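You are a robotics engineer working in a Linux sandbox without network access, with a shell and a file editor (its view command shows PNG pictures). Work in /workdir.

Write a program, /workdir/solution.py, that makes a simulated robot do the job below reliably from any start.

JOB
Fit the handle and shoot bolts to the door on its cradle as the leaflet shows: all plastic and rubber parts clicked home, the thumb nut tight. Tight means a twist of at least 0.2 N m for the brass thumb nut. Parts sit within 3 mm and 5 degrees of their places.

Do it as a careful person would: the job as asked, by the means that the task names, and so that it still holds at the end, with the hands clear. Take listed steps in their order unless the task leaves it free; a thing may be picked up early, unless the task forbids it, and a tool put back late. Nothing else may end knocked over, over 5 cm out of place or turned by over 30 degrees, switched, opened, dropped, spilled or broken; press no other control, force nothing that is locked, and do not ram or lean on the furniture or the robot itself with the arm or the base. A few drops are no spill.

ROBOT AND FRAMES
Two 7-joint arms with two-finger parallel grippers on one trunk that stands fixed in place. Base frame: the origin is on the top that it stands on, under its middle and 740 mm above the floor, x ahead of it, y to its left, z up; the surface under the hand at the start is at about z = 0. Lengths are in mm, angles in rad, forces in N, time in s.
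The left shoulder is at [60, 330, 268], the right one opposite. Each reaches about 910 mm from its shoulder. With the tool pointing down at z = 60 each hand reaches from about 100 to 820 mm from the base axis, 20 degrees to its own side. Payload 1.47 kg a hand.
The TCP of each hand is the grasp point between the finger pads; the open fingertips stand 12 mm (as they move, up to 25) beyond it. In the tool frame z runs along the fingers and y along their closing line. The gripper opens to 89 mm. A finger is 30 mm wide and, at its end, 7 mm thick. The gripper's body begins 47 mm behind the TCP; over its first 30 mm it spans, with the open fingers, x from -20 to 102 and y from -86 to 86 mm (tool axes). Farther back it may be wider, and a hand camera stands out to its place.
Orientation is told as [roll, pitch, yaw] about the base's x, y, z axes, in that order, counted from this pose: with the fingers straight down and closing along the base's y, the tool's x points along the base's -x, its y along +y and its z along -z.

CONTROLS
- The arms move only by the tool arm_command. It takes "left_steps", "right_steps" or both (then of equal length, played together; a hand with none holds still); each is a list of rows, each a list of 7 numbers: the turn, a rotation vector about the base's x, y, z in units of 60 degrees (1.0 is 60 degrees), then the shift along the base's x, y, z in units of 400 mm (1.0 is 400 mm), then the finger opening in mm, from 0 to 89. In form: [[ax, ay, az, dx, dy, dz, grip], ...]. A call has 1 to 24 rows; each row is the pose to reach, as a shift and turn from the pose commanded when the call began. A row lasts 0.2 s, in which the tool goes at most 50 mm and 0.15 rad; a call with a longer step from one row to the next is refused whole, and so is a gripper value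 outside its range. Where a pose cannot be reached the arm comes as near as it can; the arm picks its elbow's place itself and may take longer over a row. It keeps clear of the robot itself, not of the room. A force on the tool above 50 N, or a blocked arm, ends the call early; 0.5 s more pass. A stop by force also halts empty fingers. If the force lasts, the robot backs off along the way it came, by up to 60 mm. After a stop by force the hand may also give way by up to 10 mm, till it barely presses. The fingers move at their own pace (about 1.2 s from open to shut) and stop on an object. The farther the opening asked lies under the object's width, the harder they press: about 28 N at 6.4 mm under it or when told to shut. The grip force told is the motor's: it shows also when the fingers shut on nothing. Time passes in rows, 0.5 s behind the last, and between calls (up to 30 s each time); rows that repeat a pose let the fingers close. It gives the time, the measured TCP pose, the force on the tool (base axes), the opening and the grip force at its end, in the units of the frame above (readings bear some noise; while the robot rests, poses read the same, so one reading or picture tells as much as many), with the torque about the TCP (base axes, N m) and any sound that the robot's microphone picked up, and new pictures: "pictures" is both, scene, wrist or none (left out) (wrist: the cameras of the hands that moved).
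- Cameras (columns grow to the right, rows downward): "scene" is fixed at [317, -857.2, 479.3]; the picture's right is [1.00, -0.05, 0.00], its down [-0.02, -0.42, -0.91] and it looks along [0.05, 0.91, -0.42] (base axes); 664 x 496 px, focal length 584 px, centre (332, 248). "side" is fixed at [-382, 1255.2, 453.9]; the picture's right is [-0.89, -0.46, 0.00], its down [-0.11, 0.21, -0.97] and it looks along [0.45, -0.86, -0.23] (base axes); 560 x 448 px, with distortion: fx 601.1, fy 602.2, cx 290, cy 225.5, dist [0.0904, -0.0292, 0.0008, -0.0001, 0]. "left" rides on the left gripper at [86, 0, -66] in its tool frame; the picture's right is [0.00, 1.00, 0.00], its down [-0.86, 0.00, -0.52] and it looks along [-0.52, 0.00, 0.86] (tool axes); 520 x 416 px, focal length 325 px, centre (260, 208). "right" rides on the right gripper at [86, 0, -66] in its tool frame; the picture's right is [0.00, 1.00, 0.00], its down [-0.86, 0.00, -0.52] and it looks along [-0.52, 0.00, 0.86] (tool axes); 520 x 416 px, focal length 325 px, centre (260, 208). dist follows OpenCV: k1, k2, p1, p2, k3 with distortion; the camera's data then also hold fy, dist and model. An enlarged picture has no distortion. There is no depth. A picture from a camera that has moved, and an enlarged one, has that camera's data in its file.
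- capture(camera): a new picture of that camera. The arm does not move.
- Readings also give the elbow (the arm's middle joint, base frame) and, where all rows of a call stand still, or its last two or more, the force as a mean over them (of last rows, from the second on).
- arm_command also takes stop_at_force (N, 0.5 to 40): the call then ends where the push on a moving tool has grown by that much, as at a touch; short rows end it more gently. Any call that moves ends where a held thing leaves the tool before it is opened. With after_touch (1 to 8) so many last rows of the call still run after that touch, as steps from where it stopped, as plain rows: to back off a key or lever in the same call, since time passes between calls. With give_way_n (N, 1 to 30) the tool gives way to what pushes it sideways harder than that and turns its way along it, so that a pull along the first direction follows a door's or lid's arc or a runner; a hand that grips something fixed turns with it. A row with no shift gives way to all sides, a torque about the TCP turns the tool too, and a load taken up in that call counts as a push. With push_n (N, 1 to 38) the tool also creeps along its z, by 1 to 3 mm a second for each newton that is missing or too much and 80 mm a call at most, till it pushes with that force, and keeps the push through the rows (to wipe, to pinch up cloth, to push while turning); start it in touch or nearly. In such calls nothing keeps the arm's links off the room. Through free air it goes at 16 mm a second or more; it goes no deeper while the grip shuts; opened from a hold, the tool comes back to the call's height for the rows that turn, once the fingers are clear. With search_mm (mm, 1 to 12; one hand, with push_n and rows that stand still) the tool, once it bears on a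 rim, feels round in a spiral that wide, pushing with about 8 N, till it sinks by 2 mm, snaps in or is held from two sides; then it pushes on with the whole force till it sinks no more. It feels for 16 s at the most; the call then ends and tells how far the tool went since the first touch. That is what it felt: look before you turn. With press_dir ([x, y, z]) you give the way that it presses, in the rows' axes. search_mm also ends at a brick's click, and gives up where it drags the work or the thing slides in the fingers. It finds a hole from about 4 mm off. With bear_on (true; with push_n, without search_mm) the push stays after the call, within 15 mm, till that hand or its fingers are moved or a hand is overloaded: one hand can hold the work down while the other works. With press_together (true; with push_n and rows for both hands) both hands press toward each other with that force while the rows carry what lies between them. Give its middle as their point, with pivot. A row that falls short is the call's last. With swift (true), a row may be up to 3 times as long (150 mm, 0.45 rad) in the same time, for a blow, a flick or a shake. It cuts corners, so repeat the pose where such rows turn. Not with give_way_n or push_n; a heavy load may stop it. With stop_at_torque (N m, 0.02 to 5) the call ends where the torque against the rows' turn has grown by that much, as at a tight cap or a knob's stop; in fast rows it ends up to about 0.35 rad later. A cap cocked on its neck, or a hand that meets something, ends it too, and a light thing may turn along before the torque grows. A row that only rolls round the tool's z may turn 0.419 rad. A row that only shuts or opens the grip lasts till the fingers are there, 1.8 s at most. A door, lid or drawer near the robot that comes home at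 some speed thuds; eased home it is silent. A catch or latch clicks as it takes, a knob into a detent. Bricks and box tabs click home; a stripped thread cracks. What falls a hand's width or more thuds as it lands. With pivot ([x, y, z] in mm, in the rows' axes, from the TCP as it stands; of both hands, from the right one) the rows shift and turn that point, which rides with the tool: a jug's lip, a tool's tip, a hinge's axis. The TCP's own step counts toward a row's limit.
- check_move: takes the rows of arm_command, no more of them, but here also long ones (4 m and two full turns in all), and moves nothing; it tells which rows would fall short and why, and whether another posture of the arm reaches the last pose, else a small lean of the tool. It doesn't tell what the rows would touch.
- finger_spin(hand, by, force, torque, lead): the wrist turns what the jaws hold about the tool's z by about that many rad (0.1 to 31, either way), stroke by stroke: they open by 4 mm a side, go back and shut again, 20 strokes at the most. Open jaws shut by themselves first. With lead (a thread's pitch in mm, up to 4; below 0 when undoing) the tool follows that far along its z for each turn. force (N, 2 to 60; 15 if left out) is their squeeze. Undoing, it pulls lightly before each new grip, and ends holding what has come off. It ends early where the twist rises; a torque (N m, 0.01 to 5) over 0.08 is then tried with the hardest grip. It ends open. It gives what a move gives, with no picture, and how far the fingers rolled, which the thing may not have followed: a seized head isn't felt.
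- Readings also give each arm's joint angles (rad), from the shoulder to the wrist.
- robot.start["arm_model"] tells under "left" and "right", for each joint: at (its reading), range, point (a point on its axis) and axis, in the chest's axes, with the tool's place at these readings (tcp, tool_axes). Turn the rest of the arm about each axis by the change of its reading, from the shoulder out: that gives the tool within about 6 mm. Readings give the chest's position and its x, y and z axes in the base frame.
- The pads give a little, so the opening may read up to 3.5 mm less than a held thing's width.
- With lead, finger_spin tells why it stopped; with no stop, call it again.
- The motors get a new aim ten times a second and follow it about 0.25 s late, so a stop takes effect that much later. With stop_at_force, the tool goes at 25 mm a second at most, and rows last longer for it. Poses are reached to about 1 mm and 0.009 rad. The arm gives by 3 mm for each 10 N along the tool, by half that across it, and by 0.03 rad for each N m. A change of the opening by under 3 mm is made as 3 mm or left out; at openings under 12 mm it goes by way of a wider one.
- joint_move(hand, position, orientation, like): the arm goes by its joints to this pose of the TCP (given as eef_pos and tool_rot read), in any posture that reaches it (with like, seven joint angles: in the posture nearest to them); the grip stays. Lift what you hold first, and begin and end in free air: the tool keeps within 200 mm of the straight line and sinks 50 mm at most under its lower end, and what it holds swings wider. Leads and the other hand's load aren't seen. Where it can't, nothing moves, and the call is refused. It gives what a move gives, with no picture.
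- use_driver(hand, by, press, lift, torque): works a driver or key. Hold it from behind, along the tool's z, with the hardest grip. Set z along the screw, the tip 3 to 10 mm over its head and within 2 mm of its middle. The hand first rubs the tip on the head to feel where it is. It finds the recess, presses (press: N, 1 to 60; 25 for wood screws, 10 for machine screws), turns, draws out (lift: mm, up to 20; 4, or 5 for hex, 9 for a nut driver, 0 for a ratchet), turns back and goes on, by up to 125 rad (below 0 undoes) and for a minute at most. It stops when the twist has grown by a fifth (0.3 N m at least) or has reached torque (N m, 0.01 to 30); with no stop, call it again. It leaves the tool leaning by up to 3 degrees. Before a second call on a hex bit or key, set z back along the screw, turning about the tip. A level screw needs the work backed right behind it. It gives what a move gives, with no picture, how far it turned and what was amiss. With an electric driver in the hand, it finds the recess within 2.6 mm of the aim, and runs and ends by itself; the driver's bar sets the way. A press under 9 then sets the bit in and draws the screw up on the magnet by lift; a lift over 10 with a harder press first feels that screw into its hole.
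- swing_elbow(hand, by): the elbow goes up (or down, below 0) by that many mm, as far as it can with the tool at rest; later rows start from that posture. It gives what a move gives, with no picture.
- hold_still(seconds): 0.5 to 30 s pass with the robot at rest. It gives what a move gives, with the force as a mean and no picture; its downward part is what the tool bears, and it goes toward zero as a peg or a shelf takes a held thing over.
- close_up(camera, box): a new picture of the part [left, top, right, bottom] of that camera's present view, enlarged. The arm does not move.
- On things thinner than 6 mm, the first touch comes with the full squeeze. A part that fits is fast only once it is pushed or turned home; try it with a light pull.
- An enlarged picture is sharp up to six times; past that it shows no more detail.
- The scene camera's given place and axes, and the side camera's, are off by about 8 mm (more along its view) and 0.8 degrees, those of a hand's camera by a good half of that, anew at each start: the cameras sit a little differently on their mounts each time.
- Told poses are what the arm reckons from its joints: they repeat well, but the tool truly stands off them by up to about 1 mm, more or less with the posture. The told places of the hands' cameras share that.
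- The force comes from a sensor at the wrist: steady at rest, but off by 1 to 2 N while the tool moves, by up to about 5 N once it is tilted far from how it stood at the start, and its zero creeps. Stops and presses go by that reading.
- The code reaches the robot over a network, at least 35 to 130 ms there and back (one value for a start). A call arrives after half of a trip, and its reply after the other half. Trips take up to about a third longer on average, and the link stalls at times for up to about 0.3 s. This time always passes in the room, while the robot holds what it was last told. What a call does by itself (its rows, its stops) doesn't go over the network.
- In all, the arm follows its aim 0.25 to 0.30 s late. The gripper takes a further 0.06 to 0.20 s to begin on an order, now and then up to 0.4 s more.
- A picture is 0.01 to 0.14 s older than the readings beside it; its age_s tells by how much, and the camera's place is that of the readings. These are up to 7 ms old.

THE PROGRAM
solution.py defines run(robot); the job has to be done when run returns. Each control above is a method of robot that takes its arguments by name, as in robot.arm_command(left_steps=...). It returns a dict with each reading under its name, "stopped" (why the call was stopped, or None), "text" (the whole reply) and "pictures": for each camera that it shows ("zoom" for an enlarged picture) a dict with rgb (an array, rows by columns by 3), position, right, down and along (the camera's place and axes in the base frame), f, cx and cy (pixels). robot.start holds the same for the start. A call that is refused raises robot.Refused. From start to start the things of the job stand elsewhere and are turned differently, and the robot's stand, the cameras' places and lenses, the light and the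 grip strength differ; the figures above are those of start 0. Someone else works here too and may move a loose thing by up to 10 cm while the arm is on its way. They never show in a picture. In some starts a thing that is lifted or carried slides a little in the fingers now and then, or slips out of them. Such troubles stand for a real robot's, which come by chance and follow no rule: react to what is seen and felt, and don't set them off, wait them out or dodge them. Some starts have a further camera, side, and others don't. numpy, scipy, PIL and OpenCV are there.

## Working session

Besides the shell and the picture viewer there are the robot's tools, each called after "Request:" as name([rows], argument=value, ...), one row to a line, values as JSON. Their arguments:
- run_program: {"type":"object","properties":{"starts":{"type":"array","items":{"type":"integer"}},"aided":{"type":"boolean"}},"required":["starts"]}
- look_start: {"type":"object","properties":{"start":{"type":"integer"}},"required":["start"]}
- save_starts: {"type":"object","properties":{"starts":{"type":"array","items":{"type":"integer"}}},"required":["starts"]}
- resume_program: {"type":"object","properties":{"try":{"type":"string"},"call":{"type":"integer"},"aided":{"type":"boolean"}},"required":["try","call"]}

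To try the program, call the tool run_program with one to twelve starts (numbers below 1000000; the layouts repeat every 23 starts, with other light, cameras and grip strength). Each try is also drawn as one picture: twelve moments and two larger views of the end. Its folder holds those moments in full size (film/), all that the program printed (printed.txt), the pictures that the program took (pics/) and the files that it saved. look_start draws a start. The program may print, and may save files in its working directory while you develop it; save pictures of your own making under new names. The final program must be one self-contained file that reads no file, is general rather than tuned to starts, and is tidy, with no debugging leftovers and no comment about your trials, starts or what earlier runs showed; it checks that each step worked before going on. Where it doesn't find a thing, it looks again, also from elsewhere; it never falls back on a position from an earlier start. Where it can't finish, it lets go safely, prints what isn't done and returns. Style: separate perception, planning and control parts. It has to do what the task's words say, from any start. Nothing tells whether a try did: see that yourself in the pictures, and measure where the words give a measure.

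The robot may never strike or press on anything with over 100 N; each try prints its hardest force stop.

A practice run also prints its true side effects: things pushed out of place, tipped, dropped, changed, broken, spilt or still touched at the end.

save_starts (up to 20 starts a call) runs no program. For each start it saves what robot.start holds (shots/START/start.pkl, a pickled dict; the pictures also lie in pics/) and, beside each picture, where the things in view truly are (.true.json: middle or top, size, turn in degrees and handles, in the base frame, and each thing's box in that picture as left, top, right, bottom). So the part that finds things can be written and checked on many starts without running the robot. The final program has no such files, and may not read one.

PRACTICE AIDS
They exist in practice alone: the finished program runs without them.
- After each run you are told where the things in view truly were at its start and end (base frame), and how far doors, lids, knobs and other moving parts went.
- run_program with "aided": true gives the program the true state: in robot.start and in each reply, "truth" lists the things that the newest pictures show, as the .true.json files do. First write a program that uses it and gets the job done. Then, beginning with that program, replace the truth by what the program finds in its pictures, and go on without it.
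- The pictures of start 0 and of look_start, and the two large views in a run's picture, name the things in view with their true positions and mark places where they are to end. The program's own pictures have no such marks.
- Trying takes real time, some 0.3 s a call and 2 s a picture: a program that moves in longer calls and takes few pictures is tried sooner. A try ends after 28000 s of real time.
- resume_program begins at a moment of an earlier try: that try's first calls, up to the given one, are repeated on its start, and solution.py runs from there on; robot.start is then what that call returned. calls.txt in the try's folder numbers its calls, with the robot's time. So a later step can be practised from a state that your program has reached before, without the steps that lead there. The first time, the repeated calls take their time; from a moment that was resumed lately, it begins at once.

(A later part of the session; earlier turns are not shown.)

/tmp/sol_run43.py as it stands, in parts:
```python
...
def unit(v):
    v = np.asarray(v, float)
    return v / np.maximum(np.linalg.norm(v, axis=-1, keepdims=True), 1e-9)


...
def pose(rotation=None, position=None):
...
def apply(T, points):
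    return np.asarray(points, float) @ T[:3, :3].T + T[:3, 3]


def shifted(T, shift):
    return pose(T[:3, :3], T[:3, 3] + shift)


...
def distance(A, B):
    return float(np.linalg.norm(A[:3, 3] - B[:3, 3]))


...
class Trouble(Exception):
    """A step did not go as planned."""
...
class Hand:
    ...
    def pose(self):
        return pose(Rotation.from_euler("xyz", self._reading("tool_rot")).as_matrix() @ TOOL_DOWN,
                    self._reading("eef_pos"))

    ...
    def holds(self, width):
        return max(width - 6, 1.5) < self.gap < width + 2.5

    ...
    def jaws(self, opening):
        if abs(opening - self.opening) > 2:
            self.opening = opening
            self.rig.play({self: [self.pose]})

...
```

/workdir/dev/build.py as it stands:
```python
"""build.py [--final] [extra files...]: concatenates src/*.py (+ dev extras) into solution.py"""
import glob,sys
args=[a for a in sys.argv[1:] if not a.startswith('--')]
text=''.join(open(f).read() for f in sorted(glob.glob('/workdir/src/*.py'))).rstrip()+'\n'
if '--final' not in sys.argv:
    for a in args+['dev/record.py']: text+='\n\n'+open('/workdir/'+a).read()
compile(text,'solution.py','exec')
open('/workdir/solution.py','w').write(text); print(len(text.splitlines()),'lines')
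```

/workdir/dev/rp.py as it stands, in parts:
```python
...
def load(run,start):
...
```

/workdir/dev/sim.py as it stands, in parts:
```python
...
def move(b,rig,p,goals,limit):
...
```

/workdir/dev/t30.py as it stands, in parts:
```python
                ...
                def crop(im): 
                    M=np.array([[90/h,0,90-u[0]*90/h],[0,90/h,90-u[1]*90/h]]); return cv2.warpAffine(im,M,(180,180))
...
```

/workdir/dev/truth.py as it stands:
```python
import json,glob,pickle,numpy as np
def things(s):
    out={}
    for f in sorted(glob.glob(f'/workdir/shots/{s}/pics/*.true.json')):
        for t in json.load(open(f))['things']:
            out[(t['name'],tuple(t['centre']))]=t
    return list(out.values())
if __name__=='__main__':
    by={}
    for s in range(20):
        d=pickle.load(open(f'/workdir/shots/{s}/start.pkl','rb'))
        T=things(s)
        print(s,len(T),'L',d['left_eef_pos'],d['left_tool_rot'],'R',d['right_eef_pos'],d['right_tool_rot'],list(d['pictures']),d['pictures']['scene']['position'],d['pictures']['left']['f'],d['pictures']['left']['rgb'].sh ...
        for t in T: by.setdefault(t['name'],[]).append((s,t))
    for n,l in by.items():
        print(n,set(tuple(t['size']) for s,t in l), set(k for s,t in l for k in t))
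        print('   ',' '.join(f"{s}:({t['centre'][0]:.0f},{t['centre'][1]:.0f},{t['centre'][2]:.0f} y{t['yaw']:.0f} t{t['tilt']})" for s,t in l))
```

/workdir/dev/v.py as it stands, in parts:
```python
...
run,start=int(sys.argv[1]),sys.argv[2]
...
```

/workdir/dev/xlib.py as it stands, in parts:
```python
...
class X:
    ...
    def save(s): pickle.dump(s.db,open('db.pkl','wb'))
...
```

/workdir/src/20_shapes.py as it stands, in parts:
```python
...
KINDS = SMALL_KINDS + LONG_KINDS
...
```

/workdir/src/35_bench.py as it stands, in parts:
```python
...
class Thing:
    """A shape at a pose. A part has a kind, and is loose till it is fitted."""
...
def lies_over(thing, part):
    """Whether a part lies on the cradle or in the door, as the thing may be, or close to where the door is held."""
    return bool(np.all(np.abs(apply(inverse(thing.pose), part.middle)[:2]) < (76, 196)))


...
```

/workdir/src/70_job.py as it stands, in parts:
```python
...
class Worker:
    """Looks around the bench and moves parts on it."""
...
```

```bash
cd /workdir && cat > dev/drop.py <<'E'
# practice only: lets each kind of part fall once on its way
_go=Worker.go
def _dgo(self,hand,target,alone=True):
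    if not hasattr(self,'_rng'):
        self._rng=np.random.default_rng(int(abs(hash(tuple(np.round(self.rig.robot.start['pictures']['scene']['position'],1))))%2**31)+DROPSEED); self._dropped={}
    if self.load and self.load[0] is hand and hand.holds(self.load[3]) and distance(hand.pose,target)>60:
        part=self.load[1]; k=part.kind
        if self._dropped.get(k,0)<DROPS.get(k.name,0) and (lies_over(self.bench.cradle,Thing(k.shape,target@self.load[2],k)) or self._rng.random()<.25):
            self._dropped[k]=self._dropped.get(k,0)+1
            back=(hand.pose-target)[:3,3]*(1,1,0); way=np.linalg.norm(back)
            s=self._rng.uniform(0,min(way,170)); T=shifted(target,unit(back)*s+np.r_[self._rng.normal(0,15,2),self._rng.uniform(15,50)])
            try: _go(self,hand,T,alone)
            except Trouble: return _go(self,hand,target,alone)
            end=shifted(T,-unit(back)*self._rng.uniform(0,60))
            print('FORCED DROP',k.name,apply(hand.pose@self.load[2],k.middle).round())
            self.rig.loss={h:h.pose for h in self.hands}
            hand.opening=min(hand.gap+14,89); hand.move(end,stride=20); hand.move(hand.pose); hand.jaws(0)
            if not hand.holds(self.load[3]): raise Trouble('forced: the held thing left the tool')
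    return _go(self,hand,target,alone)
Worker.go=_dgo
DROPSEED=0
DROPS={k.name:1 for k in KINDS}
E
awk 'length>120' src/*.py; cd dev && time python sim.py 30 20 12 22 2>&1 | cut -c1-300; cd .. && python dev/build.py dev/trace.py dev/drop.py; cat dev/sum.sh
```

```text
START 20
   shoot bolt [271, 373, 19] c13.0 l10° w12/28 r7.7>l10° w12/21 r1.7  tip[55.6, 0.0, 3.8] | [230, -20, 72] c3.8 l0° w12/28 r0.9>l0° w12/21 r4.9 goal tip[62.0, 0.0, 0.9]
START 12
  NO PLAN buffer [121. -20.   8.] 90.0 shove ('left', array([132., -47.,  30.]), 24, array([-5., 19.,  0.]), '') 3.4s
START 22
2945 lines
#!/bin/bash
# sum.sh RUN starts: troubles only
r=$1; shift
for s in "$@"; do echo "== $s snaps $(grep -c "'snap'" /workdir/runs/$(printf %03d $r)_start$s/out.txt) searches $(grep -c search_mm /workdir/runs/$(printf %03d $r)_start$s/out.txt)"; python /workdir/dev/v.py $r $s 0 9999 0 | sed "s|'head pan, tilt': \[[^]]*\],* *||; s| {}||" | grep -v "STOP [0-9]* ([a-z]* hand): F *$\|< journey\|heard': 'snap'}\|done:\|< calibrate\|mount\|< try_twist\|finge\b\|search_mm\|joint_move REFUSED\|< placement\|== recover\|All steps\|left the tool *$" | cut -c1-150 | uniq -f1 -c | sed 's/^ *1 //'; done
real	2m7.303s
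user	4m0.442s
sys	0m0.458s
```

Request:
run_program(starts=[20,12,0,1,4,9,13,15,18,21])

```text
start 20: the program ran to its end; ended at 2010 s after 1210 calls; force stops 0; side effects: none; picture: runs/047_start20/film.png
truly, at the start (base frame, mm): door handle middle [555.0, 456.0, 43.0], turned 71.0 degrees; loft door panel middle [399.0, 107.0, 13.0], turned -90.0 degrees; bolt crank middle [279.0, 448.0, 8.0], turned -89.0 degrees; shoot bolt middle [271.0, 373.0, 19.0], turned -1.0 degrees; shoot bolt middle [270.0, 327.0, 19.0], turned -1.0 degrees; spindle washer middle [360.0, -186.0, 23.0], turned -90.0 degrees; spindle bush middle [187.0, -401.0, 7.0], turned -153.0 degrees; push-on clip middle [18.0, -204.0, 6.0], turned -174.0 degrees; door buffer middle [519.0, -253.0, 8.0], turned -161.0 degrees; push-on clip middle [61.0, -190.0, 6.0], turned -91.0 degrees; door buffer middle [258.0, -341.0, 12.0], turned -109.0 degrees; bolt guide middle [374.0, -111.0, 7.0], turned -110.0 degrees; bolt guide middle [587.0, -194.0, 7.0], turned -36.0 degrees; bolt guide middle [467.0, -212.0, 7.0], turned 77.0 degrees; bolt guide middle [96.0, 98.0, 7.0], turned -28.0 degrees; brass thumb nut middle [110.0, -127.0, 7.0], turned 77.0 degrees
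truly, at the end (base frame, mm): door handle middle [210.0, 43.0, 55.0], turned -90.0 degrees; loft door panel middle [229.0, 75.0, 65.0], turned -90.0 degrees; bolt crank middle [210.0, 75.0, 74.0], turned -89.0 degrees; shoot bolt middle [190.0, 169.0, 72.0], turned 90.0 degrees; shoot bolt middle [230.0, -19.0, 72.0], turned -90.0 degrees; spindle washer middle [211.0, 75.0, 83.0], turned -86.0 degrees; spindle bush middle [210.0, 75.0, 60.0], turned -108.0 degrees; push-on clip middle [230.0, 75.0, 80.0], turned 21.0 degrees; door buffer middle [271.0, -75.0, 69.0], turned 29.0 degrees; push-on clip middle [190.0, 75.0, 80.0], turned -148.0 degrees; door buffer middle [271.0, 225.0, 69.0], turned -97.0 degrees; bolt guide middle [230.0, 5.0, 73.0], turned -90.0 degrees; bolt guide middle [230.0, -65.0, 73.0], turned -91.0 degrees; bolt guide middle [190.0, 215.0, 73.0], turned -90.0 degrees; bolt guide middle [190.0, 145.0, 73.0], turned -90.0 degrees; brass thumb nut middle [210.0, 75.0, 91.0], turned -86.0 degrees

END calls 1210 sim 2010.4 real 2583 cpu 293

start 12: the program ran to its end; ended at 2977 s after 1969 calls; force stops 1, the hardest at 73 N; side effects: none; picture: runs/047_start12/film.png
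truly, at the start (base frame, mm): door handle middle [502.0, 519.0, 43.0], turned 61.0 degrees; loft door panel middle [454.0, 125.0, 13.0], turned -90.0 degrees; bolt crank middle [507.0, 388.0, 8.0], turned 58.0 degrees; shoot bolt middle [329.0, 464.0, 19.0], turned -2.0 degrees; shoot bolt middle [327.0, 418.0, 19.0], turned -2.0 degrees; spindle washer middle [410.0, -136.0, 23.0], turned -90.0 degrees; spindle bush middle [484.0, -199.0, 7.0], turned -140.0 degrees; push-on clip middle [320.0, -298.0, 6.0], turned 130.0 degrees; door buffer middle [495.0, -119.0, 8.0], turned 77.0 degrees; push-on clip middle [336.0, 74.0, 18.0], turned 72.0 degrees; door buffer middle [121.0, -20.0, 8.0], turned 64.0 degrees; bolt guide middle [114.0, 64.0, 7.0], turned 22.0 degrees; bolt guide middle [127.0, -89.0, 7.0], turned -64.0 degrees; bolt guide middle [121.0, -223.0, 7.0], turned -116.0 degrees; bolt guide middle [154.0, 114.0, 7.0], turned -81.0 degrees; brass thumb nut middle [343.0, -205.0, 21.0], turned 76.0 degrees
truly, at the end (base frame, mm): door handle middle [260.0, 93.0, 55.0], turned -90.0 degrees; loft door panel middle [278.0, 125.0, 65.0], turned -90.0 degrees; bolt crank middle [260.0, 125.0, 74.0], turned 90.0 degrees; shoot bolt middle [239.0, 220.0, 72.0], turned 90.0 degrees; shoot bolt middle [280.0, 31.0, 72.0], turned -90.0 degrees; spindle washer middle [260.0, 125.0, 83.0], turned 120.0 degrees; spindle bush middle [260.0, 125.0, 60.0], turned -164.0 degrees; push-on clip middle [280.0, 125.0, 80.0], turned 164.0 degrees; door buffer middle [321.0, -25.0, 69.0], turned -77.0 degrees; push-on clip middle [240.0, 125.0, 80.0], turned -165.0 degrees; door buffer middle [321.0, 275.0, 69.0], turned -47.0 degrees; bolt guide middle [240.0, 195.0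, 73.0], turned 90.0 degrees; bolt guide middle [240.0, 265.0, 73.0], turned 91.0 degrees; bolt guide middle [280.0, -15.0, 73.0], turned 90.0 degrees; bolt guide middle [280.0, 55.0, 73.0], turned -90.0 degrees; brass thumb nut middle [260.0, 125.0, 91.0], turned -63.0 degrees

END calls 1969 sim 2976.6 real 3957 cpu 619

start 0: the program ran to its end; ended at 1588 s after 908 calls; force stops 0; side effects: none; picture: runs/047_start0/film.png
truly, at the start (base frame, mm): door handle middle [325.0, 511.0, 43.0], turned 21.0 degrees; loft door panel middle [448.0, 110.0, 13.0], turned -90.0 degrees; bolt crank middle [226.0, 416.0, 8.0], turned -103.0 degrees; shoot bolt middle [394.0, 435.0, 19.0], turned 0.0 degrees; shoot bolt middle [394.0, 389.0, 19.0], turned 0.0 degrees; spindle washer middle [394.0, -122.0, 23.0], turned -90.0 degrees; spindle bush middle [458.0, -162.0, 7.0], turned 166.0 degrees; push-on clip middle [297.0, -106.0, 20.0], turned 164.0 degrees; door buffer middle [116.0, 16.0, 8.0], turned 140.0 degrees; push-on clip middle [294.0, -357.0, 6.0], turned -27.0 degrees; door buffer middle [616.0, -235.0, 8.0], turned 57.0 degrees; bolt guide middle [224.0, -319.0, 7.0], turned -156.0 degrees; bolt guide middle [81.0, -98.0, 7.0], turned -98.0 degrees; bolt guide middle [424.0, -320.0, 7.0], turned -133.0 degrees; bolt guide middle [382.0, -269.0, 7.0], turned -118.0 degrees; brass thumb nut middle [457.0, -234.0, 7.0], turned 94.0 degrees
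truly, at the end (base frame, mm): door handle middle [260.0, 94.0, 55.0], turned -90.0 degrees; loft door panel middle [279.0, 125.0, 65.0], turned -90.0 degrees; bolt crank middle [260.0, 125.0, 74.0], turned 89.0 degrees; shoot bolt middle [240.0, 219.0, 72.0], turned 90.0 degrees; shoot bolt middle [280.0, 30.0, 72.0], turned -90.0 degrees; spindle washer middle [260.0, 125.0, 83.0], turned 89.0 degrees; spindle bush middle [260.0, 125.0, 60.0], turned -33.0 degrees; push-on clip middle [280.0, 125.0, 80.0], turned -106.0 degrees; door buffer middle [321.0, 275.0, 69.0], turned -146.0 degrees; push-on clip middle [240.0, 125.0, 80.0], turned -164.0 degrees; door buffer middle [321.0, -25.0, 69.0], turned 109.0 degrees; bolt guide middle [240.0, 195.0, 73.0], turned -90.0 degrees; bolt guide middle [280.0, 55.0, 73.0], turned -90.0 degrees; bolt guide middle [240.0, 265.0, 73.0], turned -90.0 degrees; bolt guide middle [280.0, -15.0, 73.0], turned -90.0 degrees; brass thumb nut middle [260.0, 125.0, 91.0], turned 72.0 degrees

END calls 908 sim 1587.5 real 2091 cpu 259

start 1: the program ran to its end; ended at 1638 s after 1064 calls; force stops 0; side effects: none; picture: runs/047_start1/film.png
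truly, at the start (base frame, mm): door handle middle [381.0, 114.0, 43.0], turned 117.0 degrees; loft door panel middle [445.0, -166.0, 13.0], turned -89.0 degrees; bolt crank middle [297.0, 222.0, 8.0], turned -99.0 degrees; shoot bolt middle [187.0, 131.0, 19.0], turned 20.0 degrees; shoot bolt middle [203.0, 88.0, 19.0], turned 20.0 degrees; spindle washer middle [410.0, -436.0, 23.0], turned -90.0 degrees; spindle bush middle [177.0, -627.0, 7.0], turned 162.0 degrees; push-on clip middle [502.0, -420.0, 6.0], turned 119.0 degrees; door buffer middle [104.0, -541.0, 8.0], turned 37.0 degrees; push-on clip middle [470.0, -384.0, 6.0], turned 123.0 degrees; door buffer middle [160.0, -541.0, 8.0], turned -117.0 degrees; bolt guide middle [143.0, -156.0, 7.0], turned 171.0 degrees; bolt guide middle [339.0, -395.0, 7.0], turned 78.0 degrees; bolt guide middle [168.0, -372.0, 7.0], turned -162.0 degrees; bolt guide middle [463.0, -571.0, 7.0], turned -167.0 degrees; brass thumb nut middle [529.0, -506.0, 7.0], turned 156.0 degrees
truly, at the end (base frame, mm): door handle middle [260.0, -206.0, 55.0], turned -90.0 degrees; loft door panel middle [279.0, -174.0, 65.0], turned -90.0 degrees; bolt crank middle [260.0, -174.0, 74.0], turned 90.0 degrees; shoot bolt middle [280.0, -269.0, 72.0], turned -90.0 degrees; shoot bolt middle [241.0, -80.0, 72.0], turned 90.0 degrees; spindle washer middle [411.0, -435.0, 23.0], turned -90.0 degrees; spindle bush middle [260.0, -174.0, 60.0], turned 148.0 degrees; push-on clip middle [280.0, -174.0, 80.0], turned -4.0 degrees; door buffer middle [104.0, -541.0, 8.0], turned 37.0 degrees; push-on clip middle [240.0, -174.0, 80.0], turned -3.0 degrees; door buffer middle [160.0, -541.0, 8.0], turned -117.0 degrees; bolt guide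 middle [225.0, -198.0, 19.0], turned -145.0 degrees; bolt guide middle [240.0, -104.0, 73.0], turned 90.0 degrees; bolt guide middle [241.0, -34.0, 73.0], turned -90.0 degrees; bolt guide middle [280.0, -244.0, 73.0], turned -90.0 degrees; brass thumb nut middle [529.0, -506.0, 7.0], turned 156.0 degrees

END calls 1064 sim 1638.3 real 2262 cpu 387

start 4: the program ran to its end; ended at 1755 s after 774 calls; force stops 0; side effects: none; picture: runs/047_start4/film.png
truly, at the start (base frame, mm): door handle middle [465.0, -91.0, 43.0], turned -101.0 degrees; loft door panel middle [446.0, -357.0, 13.0], turned -88.0 degrees; bolt crank middle [132.0, -224.0, 8.0], turned -165.0 degrees; shoot bolt middle [310.0, -28.0, 19.0], turned 6.0 degrees; shoot bolt middle [315.0, -73.0, 19.0], turned 6.0 degrees; spindle washer middle [410.0, -636.0, 23.0], turned -90.0 degrees; spindle bush middle [525.0, -764.0, 7.0], turned -118.0 degrees; push-on clip middle [162.0, -697.0, 6.0], turned 87.0 degrees; door buffer middle [100.0, -764.0, 8.0], turned 108.0 degrees; push-on clip middle [484.0, -601.0, 6.0], turned -141.0 degrees; door buffer middle [357.0, -589.0, 8.0], turned -173.0 degrees; bolt guide middle [334.0, -826.0, 7.0], turned -52.0 degrees; bolt guide middle [414.0, -596.0, 7.0], turned 65.0 degrees; bolt guide middle [79.0, -598.0, 7.0], turned -136.0 degrees; bolt guide middle [20.0, -491.0, 7.0], turned -101.0 degrees; brass thumb nut middle [291.0, -521.0, 19.0], turned 145.0 degrees
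truly, at the end (base frame, mm): door handle middle [260.0, -406.0, 55.0], turned -90.0 degrees; loft door panel middle [278.0, -375.0, 65.0], turned -90.0 degrees; bolt crank middle [269.0, -330.0, 65.0], turned -91.0 degrees; shoot bolt middle [310.0, -28.0, 19.0], turned 6.0 degrees; shoot bolt middle [315.0, -73.0, 19.0], turned 6.0 degrees; spindle washer middle [410.0, -636.0, 23.0], turned -90.0 degrees; spindle bush middle [259.0, -375.0, 60.0], turned -153.0 degrees; push-on clip middle [162.0, -697.0, 6.0], turned 87.0 degrees; door buffer middle [100.0, -764.0, 8.0], turned 108.0 degrees; push-on clip middle [484.0, -601.0, 6.0], turned -141.0 degrees; door buffer middle [357.0, -589.0, 8.0], turned -173.0 degrees; bolt guide middle [334.0, -826.0, 7.0], turned -52.0 degrees; bolt guide middle [414.0, -596.0, 7.0], turned 65.0 degrees; bolt guide middle [79.0, -598.0, 7.0], turned -136.0 degrees; bolt guide middle [20.0, -491.0, 7.0], turned -101.0 degrees; brass thumb nut middle [230.0, -856.0, 7.0], turned 159.0 degrees

END calls 774 sim 1755.2 real 2606 cpu 749

start 9: the program ran to its end; ended at 3371 s after 1971 calls; force stops 1, the hardest at 50 N; side effects: none; picture: runs/047_start9/film.png
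truly, at the start (base frame, mm): door handle middle [448.0, 216.0, 43.0], turned -102.0 degrees; loft door panel middle [451.0, -93.0, 13.0], turned -87.0 degrees; bolt crank middle [109.0, 185.0, 8.0], turned 111.0 degrees; shoot bolt middle [298.0, 219.0, 19.0], turned -7.0 degrees; shoot bolt middle [293.0, 173.0, 19.0], turned -7.0 degrees; spindle washer middle [358.0, -329.0, 23.0], turned -93.0 degrees; spindle bush middle [201.0, -545.0, 7.0], turned -77.0 degrees; push-on clip middle [130.0, -116.0, 6.0], turned 93.0 degrees; door buffer middle [317.0, -525.0, 8.0], turned 67.0 degrees; push-on clip middle [267.0, -390.0, 20.0], turned 84.0 degrees; door buffer middle [383.0, -570.0, 8.0], turned 65.0 degrees; bolt guide middle [542.0, -478.0, 7.0], turned -100.0 degrees; bolt guide middle [597.0, -307.0, 7.0], turned 46.0 degrees; bolt guide middle [151.0, -235.0, 7.0], turned -43.0 degrees; bolt guide middle [510.0, -345.0, 7.0], turned -138.0 degrees; brass thumb nut middle [476.0, -478.0, 7.0], turned -2.0 degrees
truly, at the end (base frame, mm): door handle middle [260.0, -107.0, 55.0], turned -89.0 degrees; loft door panel middle [278.0, -75.0, 65.0], turned -90.0 degrees; bolt crank middle [260.0, -75.0, 74.0], turned 96.0 degrees; shoot bolt middle [226.0, 3.0, 73.0], turned 88.0 degrees; shoot bolt middle [239.0, 17.0, 72.0], turned 90.0 degrees; spindle washer middle [358.0, -329.0, 23.0], turned -93.0 degrees; spindle bush middle [259.0, -75.0, 60.0], turned 166.0 degrees; push-on clip middle [130.0, -116.0, 6.0], turned 93.0 degrees; door buffer middle [317.0, -525.0, 8.0], turned 67.0 degrees; push-on clip middle [267.0, -390.0, 20.0], turned 84.0 degrees; door buffer middle [383.0, -570.0, 8.0], turned 65.0 degrees; bolt guide middle [542.0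, -478.0, 7.0], turned -100.0 degrees; bolt guide middle [597.0, -307.0, 7.0], turned 46.0 degrees; bolt guide middle [136.0, -212.0, 7.0], turned -53.0 degrees; bolt guide middle [510.0, -345.0, 7.0], turned -138.0 degrees; brass thumb nut middle [476.0, -478.0, 7.0], turned -2.0 degrees

END calls 1971 sim 3370.5 real 4231 cpu 1029

start 13: the program ran to its end; ended at 3739 s after 2057 calls; force stops 0; side effects: none; picture: runs/047_start13/film.png
truly, at the start (base frame, mm): door handle middle [468.0, 129.0, 43.0], turned 117.0 degrees; loft door panel middle [447.0, -173.0, 13.0], turned -87.0 degrees; bolt crank middle [96.0, -146.0, 8.0], turned 153.0 degrees; shoot bolt middle [298.0, 176.0, 19.0], turned -6.0 degrees; shoot bolt middle [294.0, 130.0, 19.0], turned -6.0 degrees; spindle washer middle [410.0, -436.0, 23.0], turned -90.0 degrees; spindle bush middle [475.0, -389.0, 7.0], turned 74.0 degrees; push-on clip middle [156.0, -236.0, 7.0], turned -120.0 degrees; door buffer middle [118.0, -586.0, 8.0], turned -11.0 degrees; push-on clip middle [260.0, -605.0, 6.0], turned -93.0 degrees; door buffer middle [525.0, -462.0, 8.0], turned 164.0 degrees; bolt guide middle [63.0, -504.0, 7.0], turned 86.0 degrees; bolt guide middle [319.0, -639.0, 7.0], turned -136.0 degrees; bolt guide middle [551.0, -548.0, 7.0], turned 29.0 degrees; bolt guide middle [597.0, -409.0, 7.0], turned 97.0 degrees; brass thumb nut middle [259.0, -478.0, 21.0], turned -86.0 degrees
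truly, at the end (base frame, mm): door handle middle [260.0, -206.0, 55.0], turned -90.0 degrees; loft door panel middle [278.0, -174.0, 65.0], turned -90.0 degrees; bolt crank middle [260.0, -174.0, 74.0], turned -95.0 degrees; shoot bolt middle [221.0, -100.0, 72.0], turned 92.0 degrees; shoot bolt middle [240.0, -78.0, 72.0], turned 90.0 degrees; spindle washer middle [410.0, -436.0, 23.0], turned -90.0 degrees; spindle bush middle [260.0, -174.0, 60.0], turned 173.0 degrees; push-on clip middle [81.0, -9.0, 7.0], turned 86.0 degrees; door buffer middle [118.0, -586.0, 8.0], turned -11.0 degrees; push-on clip middle [260.0, -605.0, 6.0], turned -93.0 degrees; door buffer middle [525.0, -462.0, 8.0], turned 164.0 degrees; bolt guide middle [63.0, -504.0, 7.0], turned 86.0 degrees; bolt guide middle [319.0, -639.0, 7.0], turned -136.0 degrees; bolt guide middle [551.0, -548.0, 7.0], turned 29.0 degrees; bolt guide middle [597.0, -409.0, 7.0], turned 97.0 degrees; brass thumb nut middle [259.0, -478.0, 21.0], turned -86.0 degrees

END calls 2057 sim 3738.9 real 4810 cpu 905

start 15: the program ran to its end; ended at 2401 s after 1298 calls; force stops 0; side effects: none; picture: runs/047_start15/film.png
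truly, at the start (base frame, mm): door handle middle [256.0, 488.0, 43.0], turned 16.0 degrees; loft door panel middle [449.0, 114.0, 13.0], turned -91.0 degrees; bolt crank middle [481.0, 565.0, 8.0], turned -2.0 degrees; shoot bolt middle [349.0, 415.0, 19.0], turned -3.0 degrees; shoot bolt middle [347.0, 369.0, 19.0], turned -3.0 degrees; spindle washer middle [410.0, -136.0, 23.0], turned -90.0 degrees; spindle bush middle [168.0, -58.0, 7.0], turned -64.0 degrees; push-on clip middle [603.0, -114.0, 6.0], turned -105.0 degrees; door buffer middle [159.0, 118.0, 8.0], turned -1.0 degrees; push-on clip middle [239.0, -26.0, 18.0], turned -37.0 degrees; door buffer middle [507.0, -328.0, 8.0], turned 40.0 degrees; bolt guide middle [104.0, 67.0, 7.0], turned -99.0 degrees; bolt guide middle [164.0, 64.0, 7.0], turned -154.0 degrees; bolt guide middle [85.0, -2.0, 7.0], turned -153.0 degrees; bolt guide middle [114.0, -225.0, 7.0], turned -143.0 degrees; brass thumb nut middle [350.0, -315.0, 7.0], turned 42.0 degrees
truly, at the end (base frame, mm): door handle middle [260.0, 94.0, 55.0], turned -90.0 degrees; loft door panel middle [278.0, 126.0, 65.0], turned -90.0 degrees; bolt crank middle [260.0, 126.0, 74.0], turned -92.0 degrees; shoot bolt middle [214.0, 219.0, 73.0], turned 90.0 degrees; shoot bolt middle [240.0, 220.0, 72.0], turned 90.0 degrees; spindle washer middle [410.0, -136.0, 23.0], turned -90.0 degrees; spindle bush middle [260.0, 126.0, 60.0], turned 150.0 degrees; push-on clip middle [603.0, -114.0, 6.0], turned -105.0 degrees; door buffer middle [150.0, 146.0, 8.0], turned -82.0 degrees; push-on clip middle [315.0, -186.0, 20.0], turned -67.0 degrees; door buffer middle [507.0, -328.0, 8.0], turned 40.0 degrees; bolt guide middle [104.0, 67.0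, 7.0], turned -99.0 degrees; bolt guide middle [120.0, 121.0, 7.0], turned -164.0 degrees; bolt guide middle [85.0, -2.0, 7.0], turned -153.0 degrees; bolt guide middle [114.0, -225.0, 7.0], turned -143.0 degrees; brass thumb nut middle [350.0, -315.0, 7.0], turned 42.0 degrees

END calls 1298 sim 2400.4 real 3198 cpu 832

start 18: the program ran to its end; ended at 1908 s after 1393 calls; force stops 0; side effects: none; picture: runs/047_start18/film.png
truly, at the start (base frame, mm): door handle middle [483.0, -39.0, 43.0], turned 163.0 degrees; loft door panel middle [454.0, -375.0, 13.0], turned -90.0 degrees; bolt crank middle [462.0, -121.0, 8.0], turned 72.0 degrees; shoot bolt middle [306.0, -68.0, 19.0], turned -14.0 degrees; shoot bolt middle [295.0, -112.0, 19.0], turned -14.0 degrees; spindle washer middle [426.0, -655.0, 23.0], turned -89.0 degrees; spindle bush middle [63.0, -760.0, 7.0], turned -81.0 degrees; push-on clip middle [243.0, -789.0, 20.0], turned 59.0 degrees; door buffer middle [556.0, -718.0, 8.0], turned -86.0 degrees; push-on clip middle [107.0, -585.0, 6.0], turned 126.0 degrees; door buffer middle [245.0, -870.0, 8.0], turned 31.0 degrees; bolt guide middle [158.0, -545.0, 7.0], turned -112.0 degrees; bolt guide middle [456.0, -593.0, 7.0], turned -1.0 degrees; bolt guide middle [125.0, -460.0, 7.0], turned 41.0 degrees; bolt guide middle [47.0, -663.0, 7.0], turned 15.0 degrees; brass thumb nut middle [237.0, -476.0, 19.0], turned 89.0 degrees
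truly, at the end (base frame, mm): door handle middle [260.0, -406.0, 55.0], turned -90.0 degrees; loft door panel middle [279.0, -374.0, 65.0], turned -90.0 degrees; bolt crank middle [261.0, -375.0, 74.0], turned 90.0 degrees; shoot bolt middle [240.0, -280.0, 72.0], turned 90.0 degrees; shoot bolt middle [280.0, -468.0, 72.0], turned -90.0 degrees; spindle washer middle [426.0, -655.0, 23.0], turned -89.0 degrees; spindle bush middle [261.0, -374.0, 60.0], turned -97.0 degrees; push-on clip middle [241.0, -375.0, 80.0], turned 13.0 degrees; door buffer middle [556.0, -718.0, 8.0], turned -86.0 degrees; push-on clip middle [228.0, -324.0, 61.0], turned 53.0 degrees; door buffer middle [245.0, -870.0, 8.0], turned 31.0 degrees; bolt guide middle [158.0, -545.0, 7.0], turned -112.0 degrees; bolt guide middle [456.0, -593.0, 7.0], turned -1.0 degrees; bolt guide middle [125.0, -460.0, 7.0], turned 41.0 degrees; bolt guide middle [47.0, -663.0, 7.0], turned 15.0 degrees; brass thumb nut middle [125.0, -747.0, 7.0], turned 93.0 degrees

END calls 1393 sim 1908.2 real 2526 cpu 483

start 21: the program ran to its end; ended at 2801 s after 1366 calls; force stops 0; side effects: none; picture: runs/047_start21/film.png
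truly, at the start (base frame, mm): door handle middle [600.0, 68.0, 43.0], turned 168.0 degrees; loft door panel middle [445.0, -172.0, 13.0], turned -91.0 degrees; bolt crank middle [144.0, 9.0, 8.0], turned -178.0 degrees; shoot bolt middle [325.0, 111.0, 19.0], turned -6.0 degrees; shoot bolt middle [320.0, 65.0, 19.0], turned -6.0 degrees; spindle washer middle [410.0, -436.0, 23.0], turned -90.0 degrees; spindle bush middle [250.0, -636.0, 7.0], turned 139.0 degrees; push-on clip middle [158.0, -411.0, 6.0], turned 127.0 degrees; door buffer middle [150.0, -575.0, 8.0], turned 138.0 degrees; push-on clip middle [480.0, -392.0, 6.0], turned -174.0 degrees; door buffer middle [199.0, -637.0, 8.0], turned 0.0 degrees; bolt guide middle [505.0, -519.0, 7.0], turned -6.0 degrees; bolt guide middle [169.0, -310.0, 7.0], turned -26.0 degrees; bolt guide middle [497.0, -454.0, 7.0], turned 90.0 degrees; bolt guide middle [105.0, -519.0, 7.0], turned -22.0 degrees; brass thumb nut middle [365.0, -644.0, 7.0], turned 154.0 degrees
truly, at the end (base frame, mm): door handle middle [260.0, -206.0, 55.0], turned -90.0 degrees; loft door panel middle [279.0, -174.0, 65.0], turned -90.0 degrees; bolt crank middle [260.0, -174.0, 74.0], turned 91.0 degrees; shoot bolt middle [240.0, -81.0, 73.0], turned 90.0 degrees; shoot bolt middle [262.0, -102.0, 74.0], turned 72.0 degrees; spindle washer middle [410.0, -436.0, 23.0], turned -90.0 degrees; spindle bush middle [261.0, -174.0, 60.0], turned -45.0 degrees; push-on clip middle [158.0, -411.0, 6.0], turned 127.0 degrees; door buffer middle [150.0, -575.0, 8.0], turned 138.0 degrees; push-on clip middle [480.0, -392.0, 6.0], turned -174.0 degrees; door buffer middle [199.0, -637.0, 8.0], turned 0.0 degrees; bolt guide middle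 [505.0, -519.0, 7.0], turned -6.0 degrees; bolt guide middle [113.0, -113.0, 7.0], turned -90.0 degrees; bolt guide middle [497.0, -454.0, 7.0], turned 90.0 degrees; bolt guide middle [105.0, -519.0, 7.0], turned -22.0 degrees; brass thumb nut middle [365.0, -644.0, 7.0], turned 154.0 degrees

END calls 1366 sim 2800.9 real 3907 cpu 599
```

```bash
cd /workdir; for s in 9 13 15 21 4 18 1; do echo "=== $s"; grep -n "FORCED DROP" runs/047_start$s/out.txt | tr '\n' ';'; echo; cut -c1-90 runs/047_start$s/out.txt | grep -v "^#\|^  \|^==\|^done" | sed 's/[-0-9.]\+//g' | sort | uniq -c | sort -rn | head -8; done; python - <<'E'
from PIL import Image
ims=[]
for s in (9,13,15,21,4,18):
    im=Image.open(f'/workdir/runs/047_start{s}/film.png'); ims.append(im.crop((60,600,580,1000)))
S=Image.new('RGB',(520*3,800))
for k,i in enumerate(ims): S.paste(i,(k%3*520,k//3*400))
S.save('/tmp/a.png')
E
grep -c "left the tool" runs/04[36]_*/out.txt | sed 's/runs.//;s/.out.txt//' | tr '\n' ' '
```

```text
=== 9
101:FORCED DROP handle [340.  37. 131.];248:FORCED DROP bush [ 254. -150.  167.];645:FORCED DROP shoot bolt [245.  21. 155.];
     16 no way was found to take the shoot bolt
      3 forced: the held thing left the tool
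      1 the fingers met something on their way to the shoot bolt
      1 the fingers met something on their way to the bush
      1 the fingers don't hold the crank as they should
      1 the fingers did not shut on the shoot bolt as they should
      1 no way was found to take the crank
      1 fitting a shoot bolt failed again and again
=== 13
106:FORCED DROP handle [ 325. -143.  120.];180:FORCED DROP clip [136. -98.  77.];234:FORCED DROP bush [ 382. -262.  162.];364:FORCED DROP crank [ 125. -152.  161.];504:FORCED DROP shoot bolt [236. -73. 153.];
     25 no way was found to take the shoot bolt
      5 forced: the held thing left the tool
      4 the fingers did not shut on the shoot bolt as they should
      3 the fingers met something on their way to the shoot bolt
      2 the shoot bolt is not where it was seen
      1 the shoot bolt has slid in the fingers
      1 the shoot bolt did not go into its place
      1 fitting a shoot bolt failed again and again
=== 15
134:FORCED DROP handle [263. 162. 123.];323:FORCED DROP bush [185.  35. 172.];408:FORCED DROP crank [314. 259. 170.];471:FORCED DROP shoot bolt [224. 237. 138.];
     31 no way was found to take the shoot bolt
      4 forced: the held thing left the tool
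      1 the right arm was stopped: stopped in row  (right hand): the held thing left the tool; t
      1 fitting a shoot bolt failed again and again
      1 NOT DONE: put the shoot bolts on their pins; click the clips home; click the bolt guides h
      1 FORCED DROP shoot bolt [  ]
      1 FORCED DROP handle [  ]
      1 FORCED DROP crank [  ]
=== 21
106:FORCED DROP handle [ 325. -155.  135.];264:FORCED DROP bush [ 283. -205.  160.];349:FORCED DROP crank [ 221. -180.  155.];428:FORCED DROP shoot bolt [238. -83. 126.];
      4 forced: the held thing left the tool
      3 the shoot bolt did not go into its place
      2 the fingers did not shut on the shoot bolt as they should
      1 the fingers did not shut on the bush as they should
      1 fitting a shoot bolt failed again and again
      1 NOT DONE: put the shoot bolts on their pins; click the clips home; click the bolt guides h
      1 FORCED DROP shoot bolt [  ]
      1 FORCED DROP handle [    ]
=== 4
137:FORCED DROP handle [ 275. -368.  112.];401:FORCED DROP bush [ 307. -453.  158.];485:FORCED DROP crank [ 268. -365.  162.];
      3 forced: the held thing left the tool
      1 fitting a crank failed again and again
      1 NOT DONE: put the crank on the spindle; put the shoot bolts on their pins; click the clips
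      1 FORCED DROP handle [    ]
      1 FORCED DROP crank [    ]
      1 FORCED DROP bush [    ]
=== 18
160:FORCED DROP handle [ 283. -403.  137.];352:FORCED DROP bush [ 210. -461.  149.];455:FORCED DROP crank [ 261. -337.  157.];527:FORCED DROP shoot bolt [ 269. -101.  148.];659:FORCED DROP clip [ 232. -377.  134.];
     32 no way was found to take the clip
      5 forced: the held thing left the tool
      1 the fingers did not shut on the thumb nut as they should
      1 fitting a clip failed again and again
      1 NOT DONE: click the clips home; click the bolt guides home; put the washer on; tighten the
      1 FORCED DROP shoot bolt [    ]
      1 FORCED DROP handle [    ]
      1 FORCED DROP crank [    ]
=== 1
100:FORCED DROP handle [ 274. -153.  138.];318:FORCED DROP bush [ 238. -194.  147.];440:FORCED DROP crank [ 264. -102.  176.];633:FORCED DROP shoot bolt [200. -15. 148.];797:FORCED DROP clip [ 303. -222.  155.];946:FORCED DROP bolt guide [419.  16.  69.];
      6 forced: the held thing left the tool
      2 the right arm was stopped: stopped (right hand): the held thing left the tool; the command
      1 the door slipped or met something on its way
      1 no bolt guide was found
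      1 NOT DONE: click the bolt guides home; put the washer on; tighten the thumb nut; click the 
      1 FORCED DROP shoot bolt [  ]
      1 FORCED DROP handle [    ]
      1 FORCED DROP crank [    ]
043_start52:0 043_start53:0 043_start54:0 043_start55:5 043_start56:8 043_start57:1 043_start58:0 043_start59:4 043_start60:0 043_start61:0 043_start62:0 043_start63:2 046_start101:2 046_start102:0 046_start104:4 046_start105:0 046_start107:2 046_start109:0 046_start43:1 046_start44:0 046_start89:2 046_start90:0 046_start93:2 046_start98:0 
```

View /tmp/a.png

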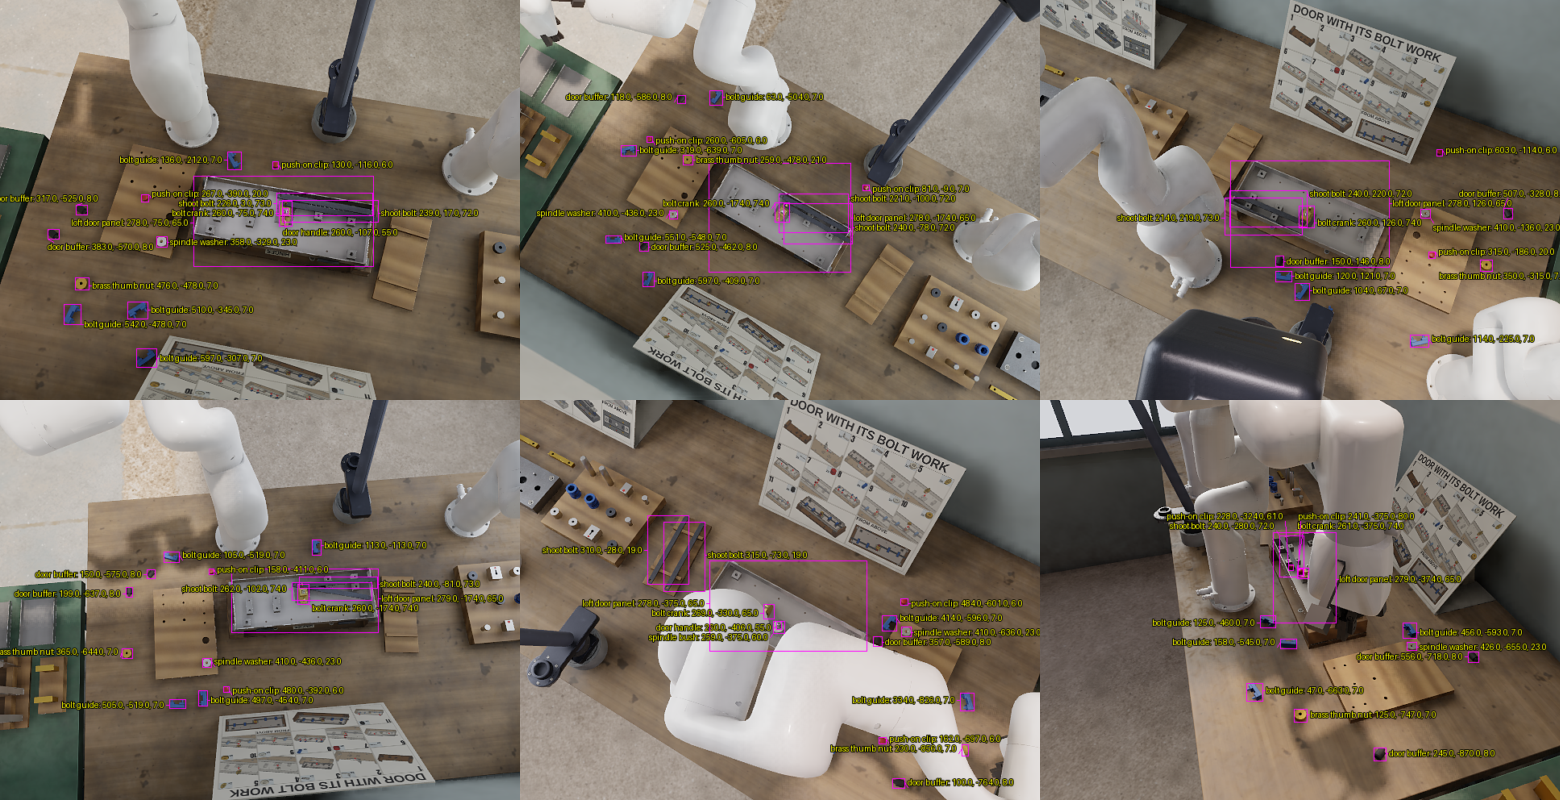

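```bash
cd /workdir && grep -n -A45 "FORCED DROP shoot" runs/047_start15/out.txt | cut -c1-210 | grep -v "^[0-9]*-#.*joint" | head -50
```

```text
471:FORCED DROP shoot bolt [224. 237. 138.]
472-#356 t660.4 arm_c  l 213.1,168.9,160.5 0.002,0.003,1.581 F0.2,0.5,0.0 g26.3/0  
473-#357 t661.2 arm_c  l 213.1,169.2,160.3 0.003,0.005,1.581 F0.0,0.3,0.0 g26.3/0  
474-#358 t662.7 arm_c  l 213.1,169.2,160.3 0.003,0.005,1.581 F0.0,0.2,0.1 g0.0/21  
475-== recover left
476-#359 t663.5 arm_c  l 212.5,169.3,190.4 0.002,0.005,1.581 F0.1,-0.2,0.1 g0.0/21  
477-forced: the held thing left the tool
478-== inspect shoot bolt@[225.4 142.3 63.5 y90.6 t179.8]
480-  > pose_from_one [225.4 142.3 63.5 y90.6 t179.8] = Fit([226.5 120.4 53.9 y90.2 t0.0] s0.43 n206) f123_pose_from_one share (0.71) misfit 23.0
482-  > pose_from_two [225.4 142.3 63.5 y90.6 t179.8] = Fit([222.4 125.3 64.6 y90.0 t4.6] s0.67 n497) f124_pose_from_two f125_pose_from_two share (0.96 0.96) misfit 26.4
483-  < inspect True 6.2s
484-== seat_under shoot bolt@[222.4 125.3 64.6 y90.0 t4.6] B[241.4 126.0 70.2 y90.5 t0.0]
485-  < journey (inf None None) 0.2s
486-== make_room shoot bolt@[222.4 125.3 64.6 y90.0 t4.6] (B[241.4 126.0 70.2 y90.5 t0.0])
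487-== shove shoot bolt@[222.4 125.3 64.6 y90.0 t4.6]
488-  < shove None 1.3s
489-  < shove False 1.3s
490-no way was found to take the shoot bolt
491-== inspect shoot bolt@[222.4 125.3 64.6 y90.0 t4.6]
493-  > pose_from_one [222.4 125.3 64.6 y90.0 t4.6] = Fit([224.1 125.3 64.7 y90.8 t4.7] s0.63 n251) f126_pose_from_one share (0.98) misfit 1.8
495-  > pose_from_two [224.1 125.3 64.7 y90.8 t4.7] = Fit([223.1 125.6 65.6 y91.1 t3.5] s0.59 n493) f127_pose_from_two f128_pose_from_two share (0.73 0.96) misfit 4.9
496-  < inspect True 5.4s
497-== seat_under shoot bolt@[223.1 125.6 65.6 y91.1 t3.5] B[241.4 126.0 70.2 y90.5 t0.0]
498-  < journey (inf None None) 0.2s
499-== make_room shoot bolt@[223.1 125.6 65.6 y91.1 t3.5] (B[241.4 126.0 70.2 y90.5 t0.0])
500-== shove shoot bolt@[223.1 125.6 65.6 y91.1 t3.5]
501-  < shove None 1.2s
502-  < shove False 1.2s
503-no way was found to take the shoot bolt
504-== inspect shoot bolt@[223.1 125.6 65.6 y91.1 t3.5]
506-  > pose_from_one [223.1 125.6 65.6 y91.1 t3.5] = Fit([226.5 320.9 69.9 y-92.5 t0.0] s0.45 n230) f129_pose_from_one share (0.72) misfit 209.9
508-  > pose_from_two [223.1 125.6 65.6 y91.1 t3.5] = Fit([222.5 125.4 64.4 y90.0 t4.8] s0.58 n497) f130_pose_from_two f131_pose_from_two share (0.95 0.96) misfit 5.4
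509-  < inspect True 5.3s
510-== seat_under shoot bolt@[222.5 125.4 64.4 y90.0 t4.8] B[241.4 126.0 70.2 y90.5 t0.0]
511-  < journey (inf None None) 0.2s
512-== make_room shoot bolt@[222.5 125.4 64.4 y90.0 t4.8] (B[241.4 126.0 70.2 y90.5 t0.0])
513-== shove shoot bolt@[222.5 125.4 64.4 y90.0 t4.8]
514-  < shove None 1.2s
515-  < shove False 1.2s
516-no way was found to take the shoot bolt
```

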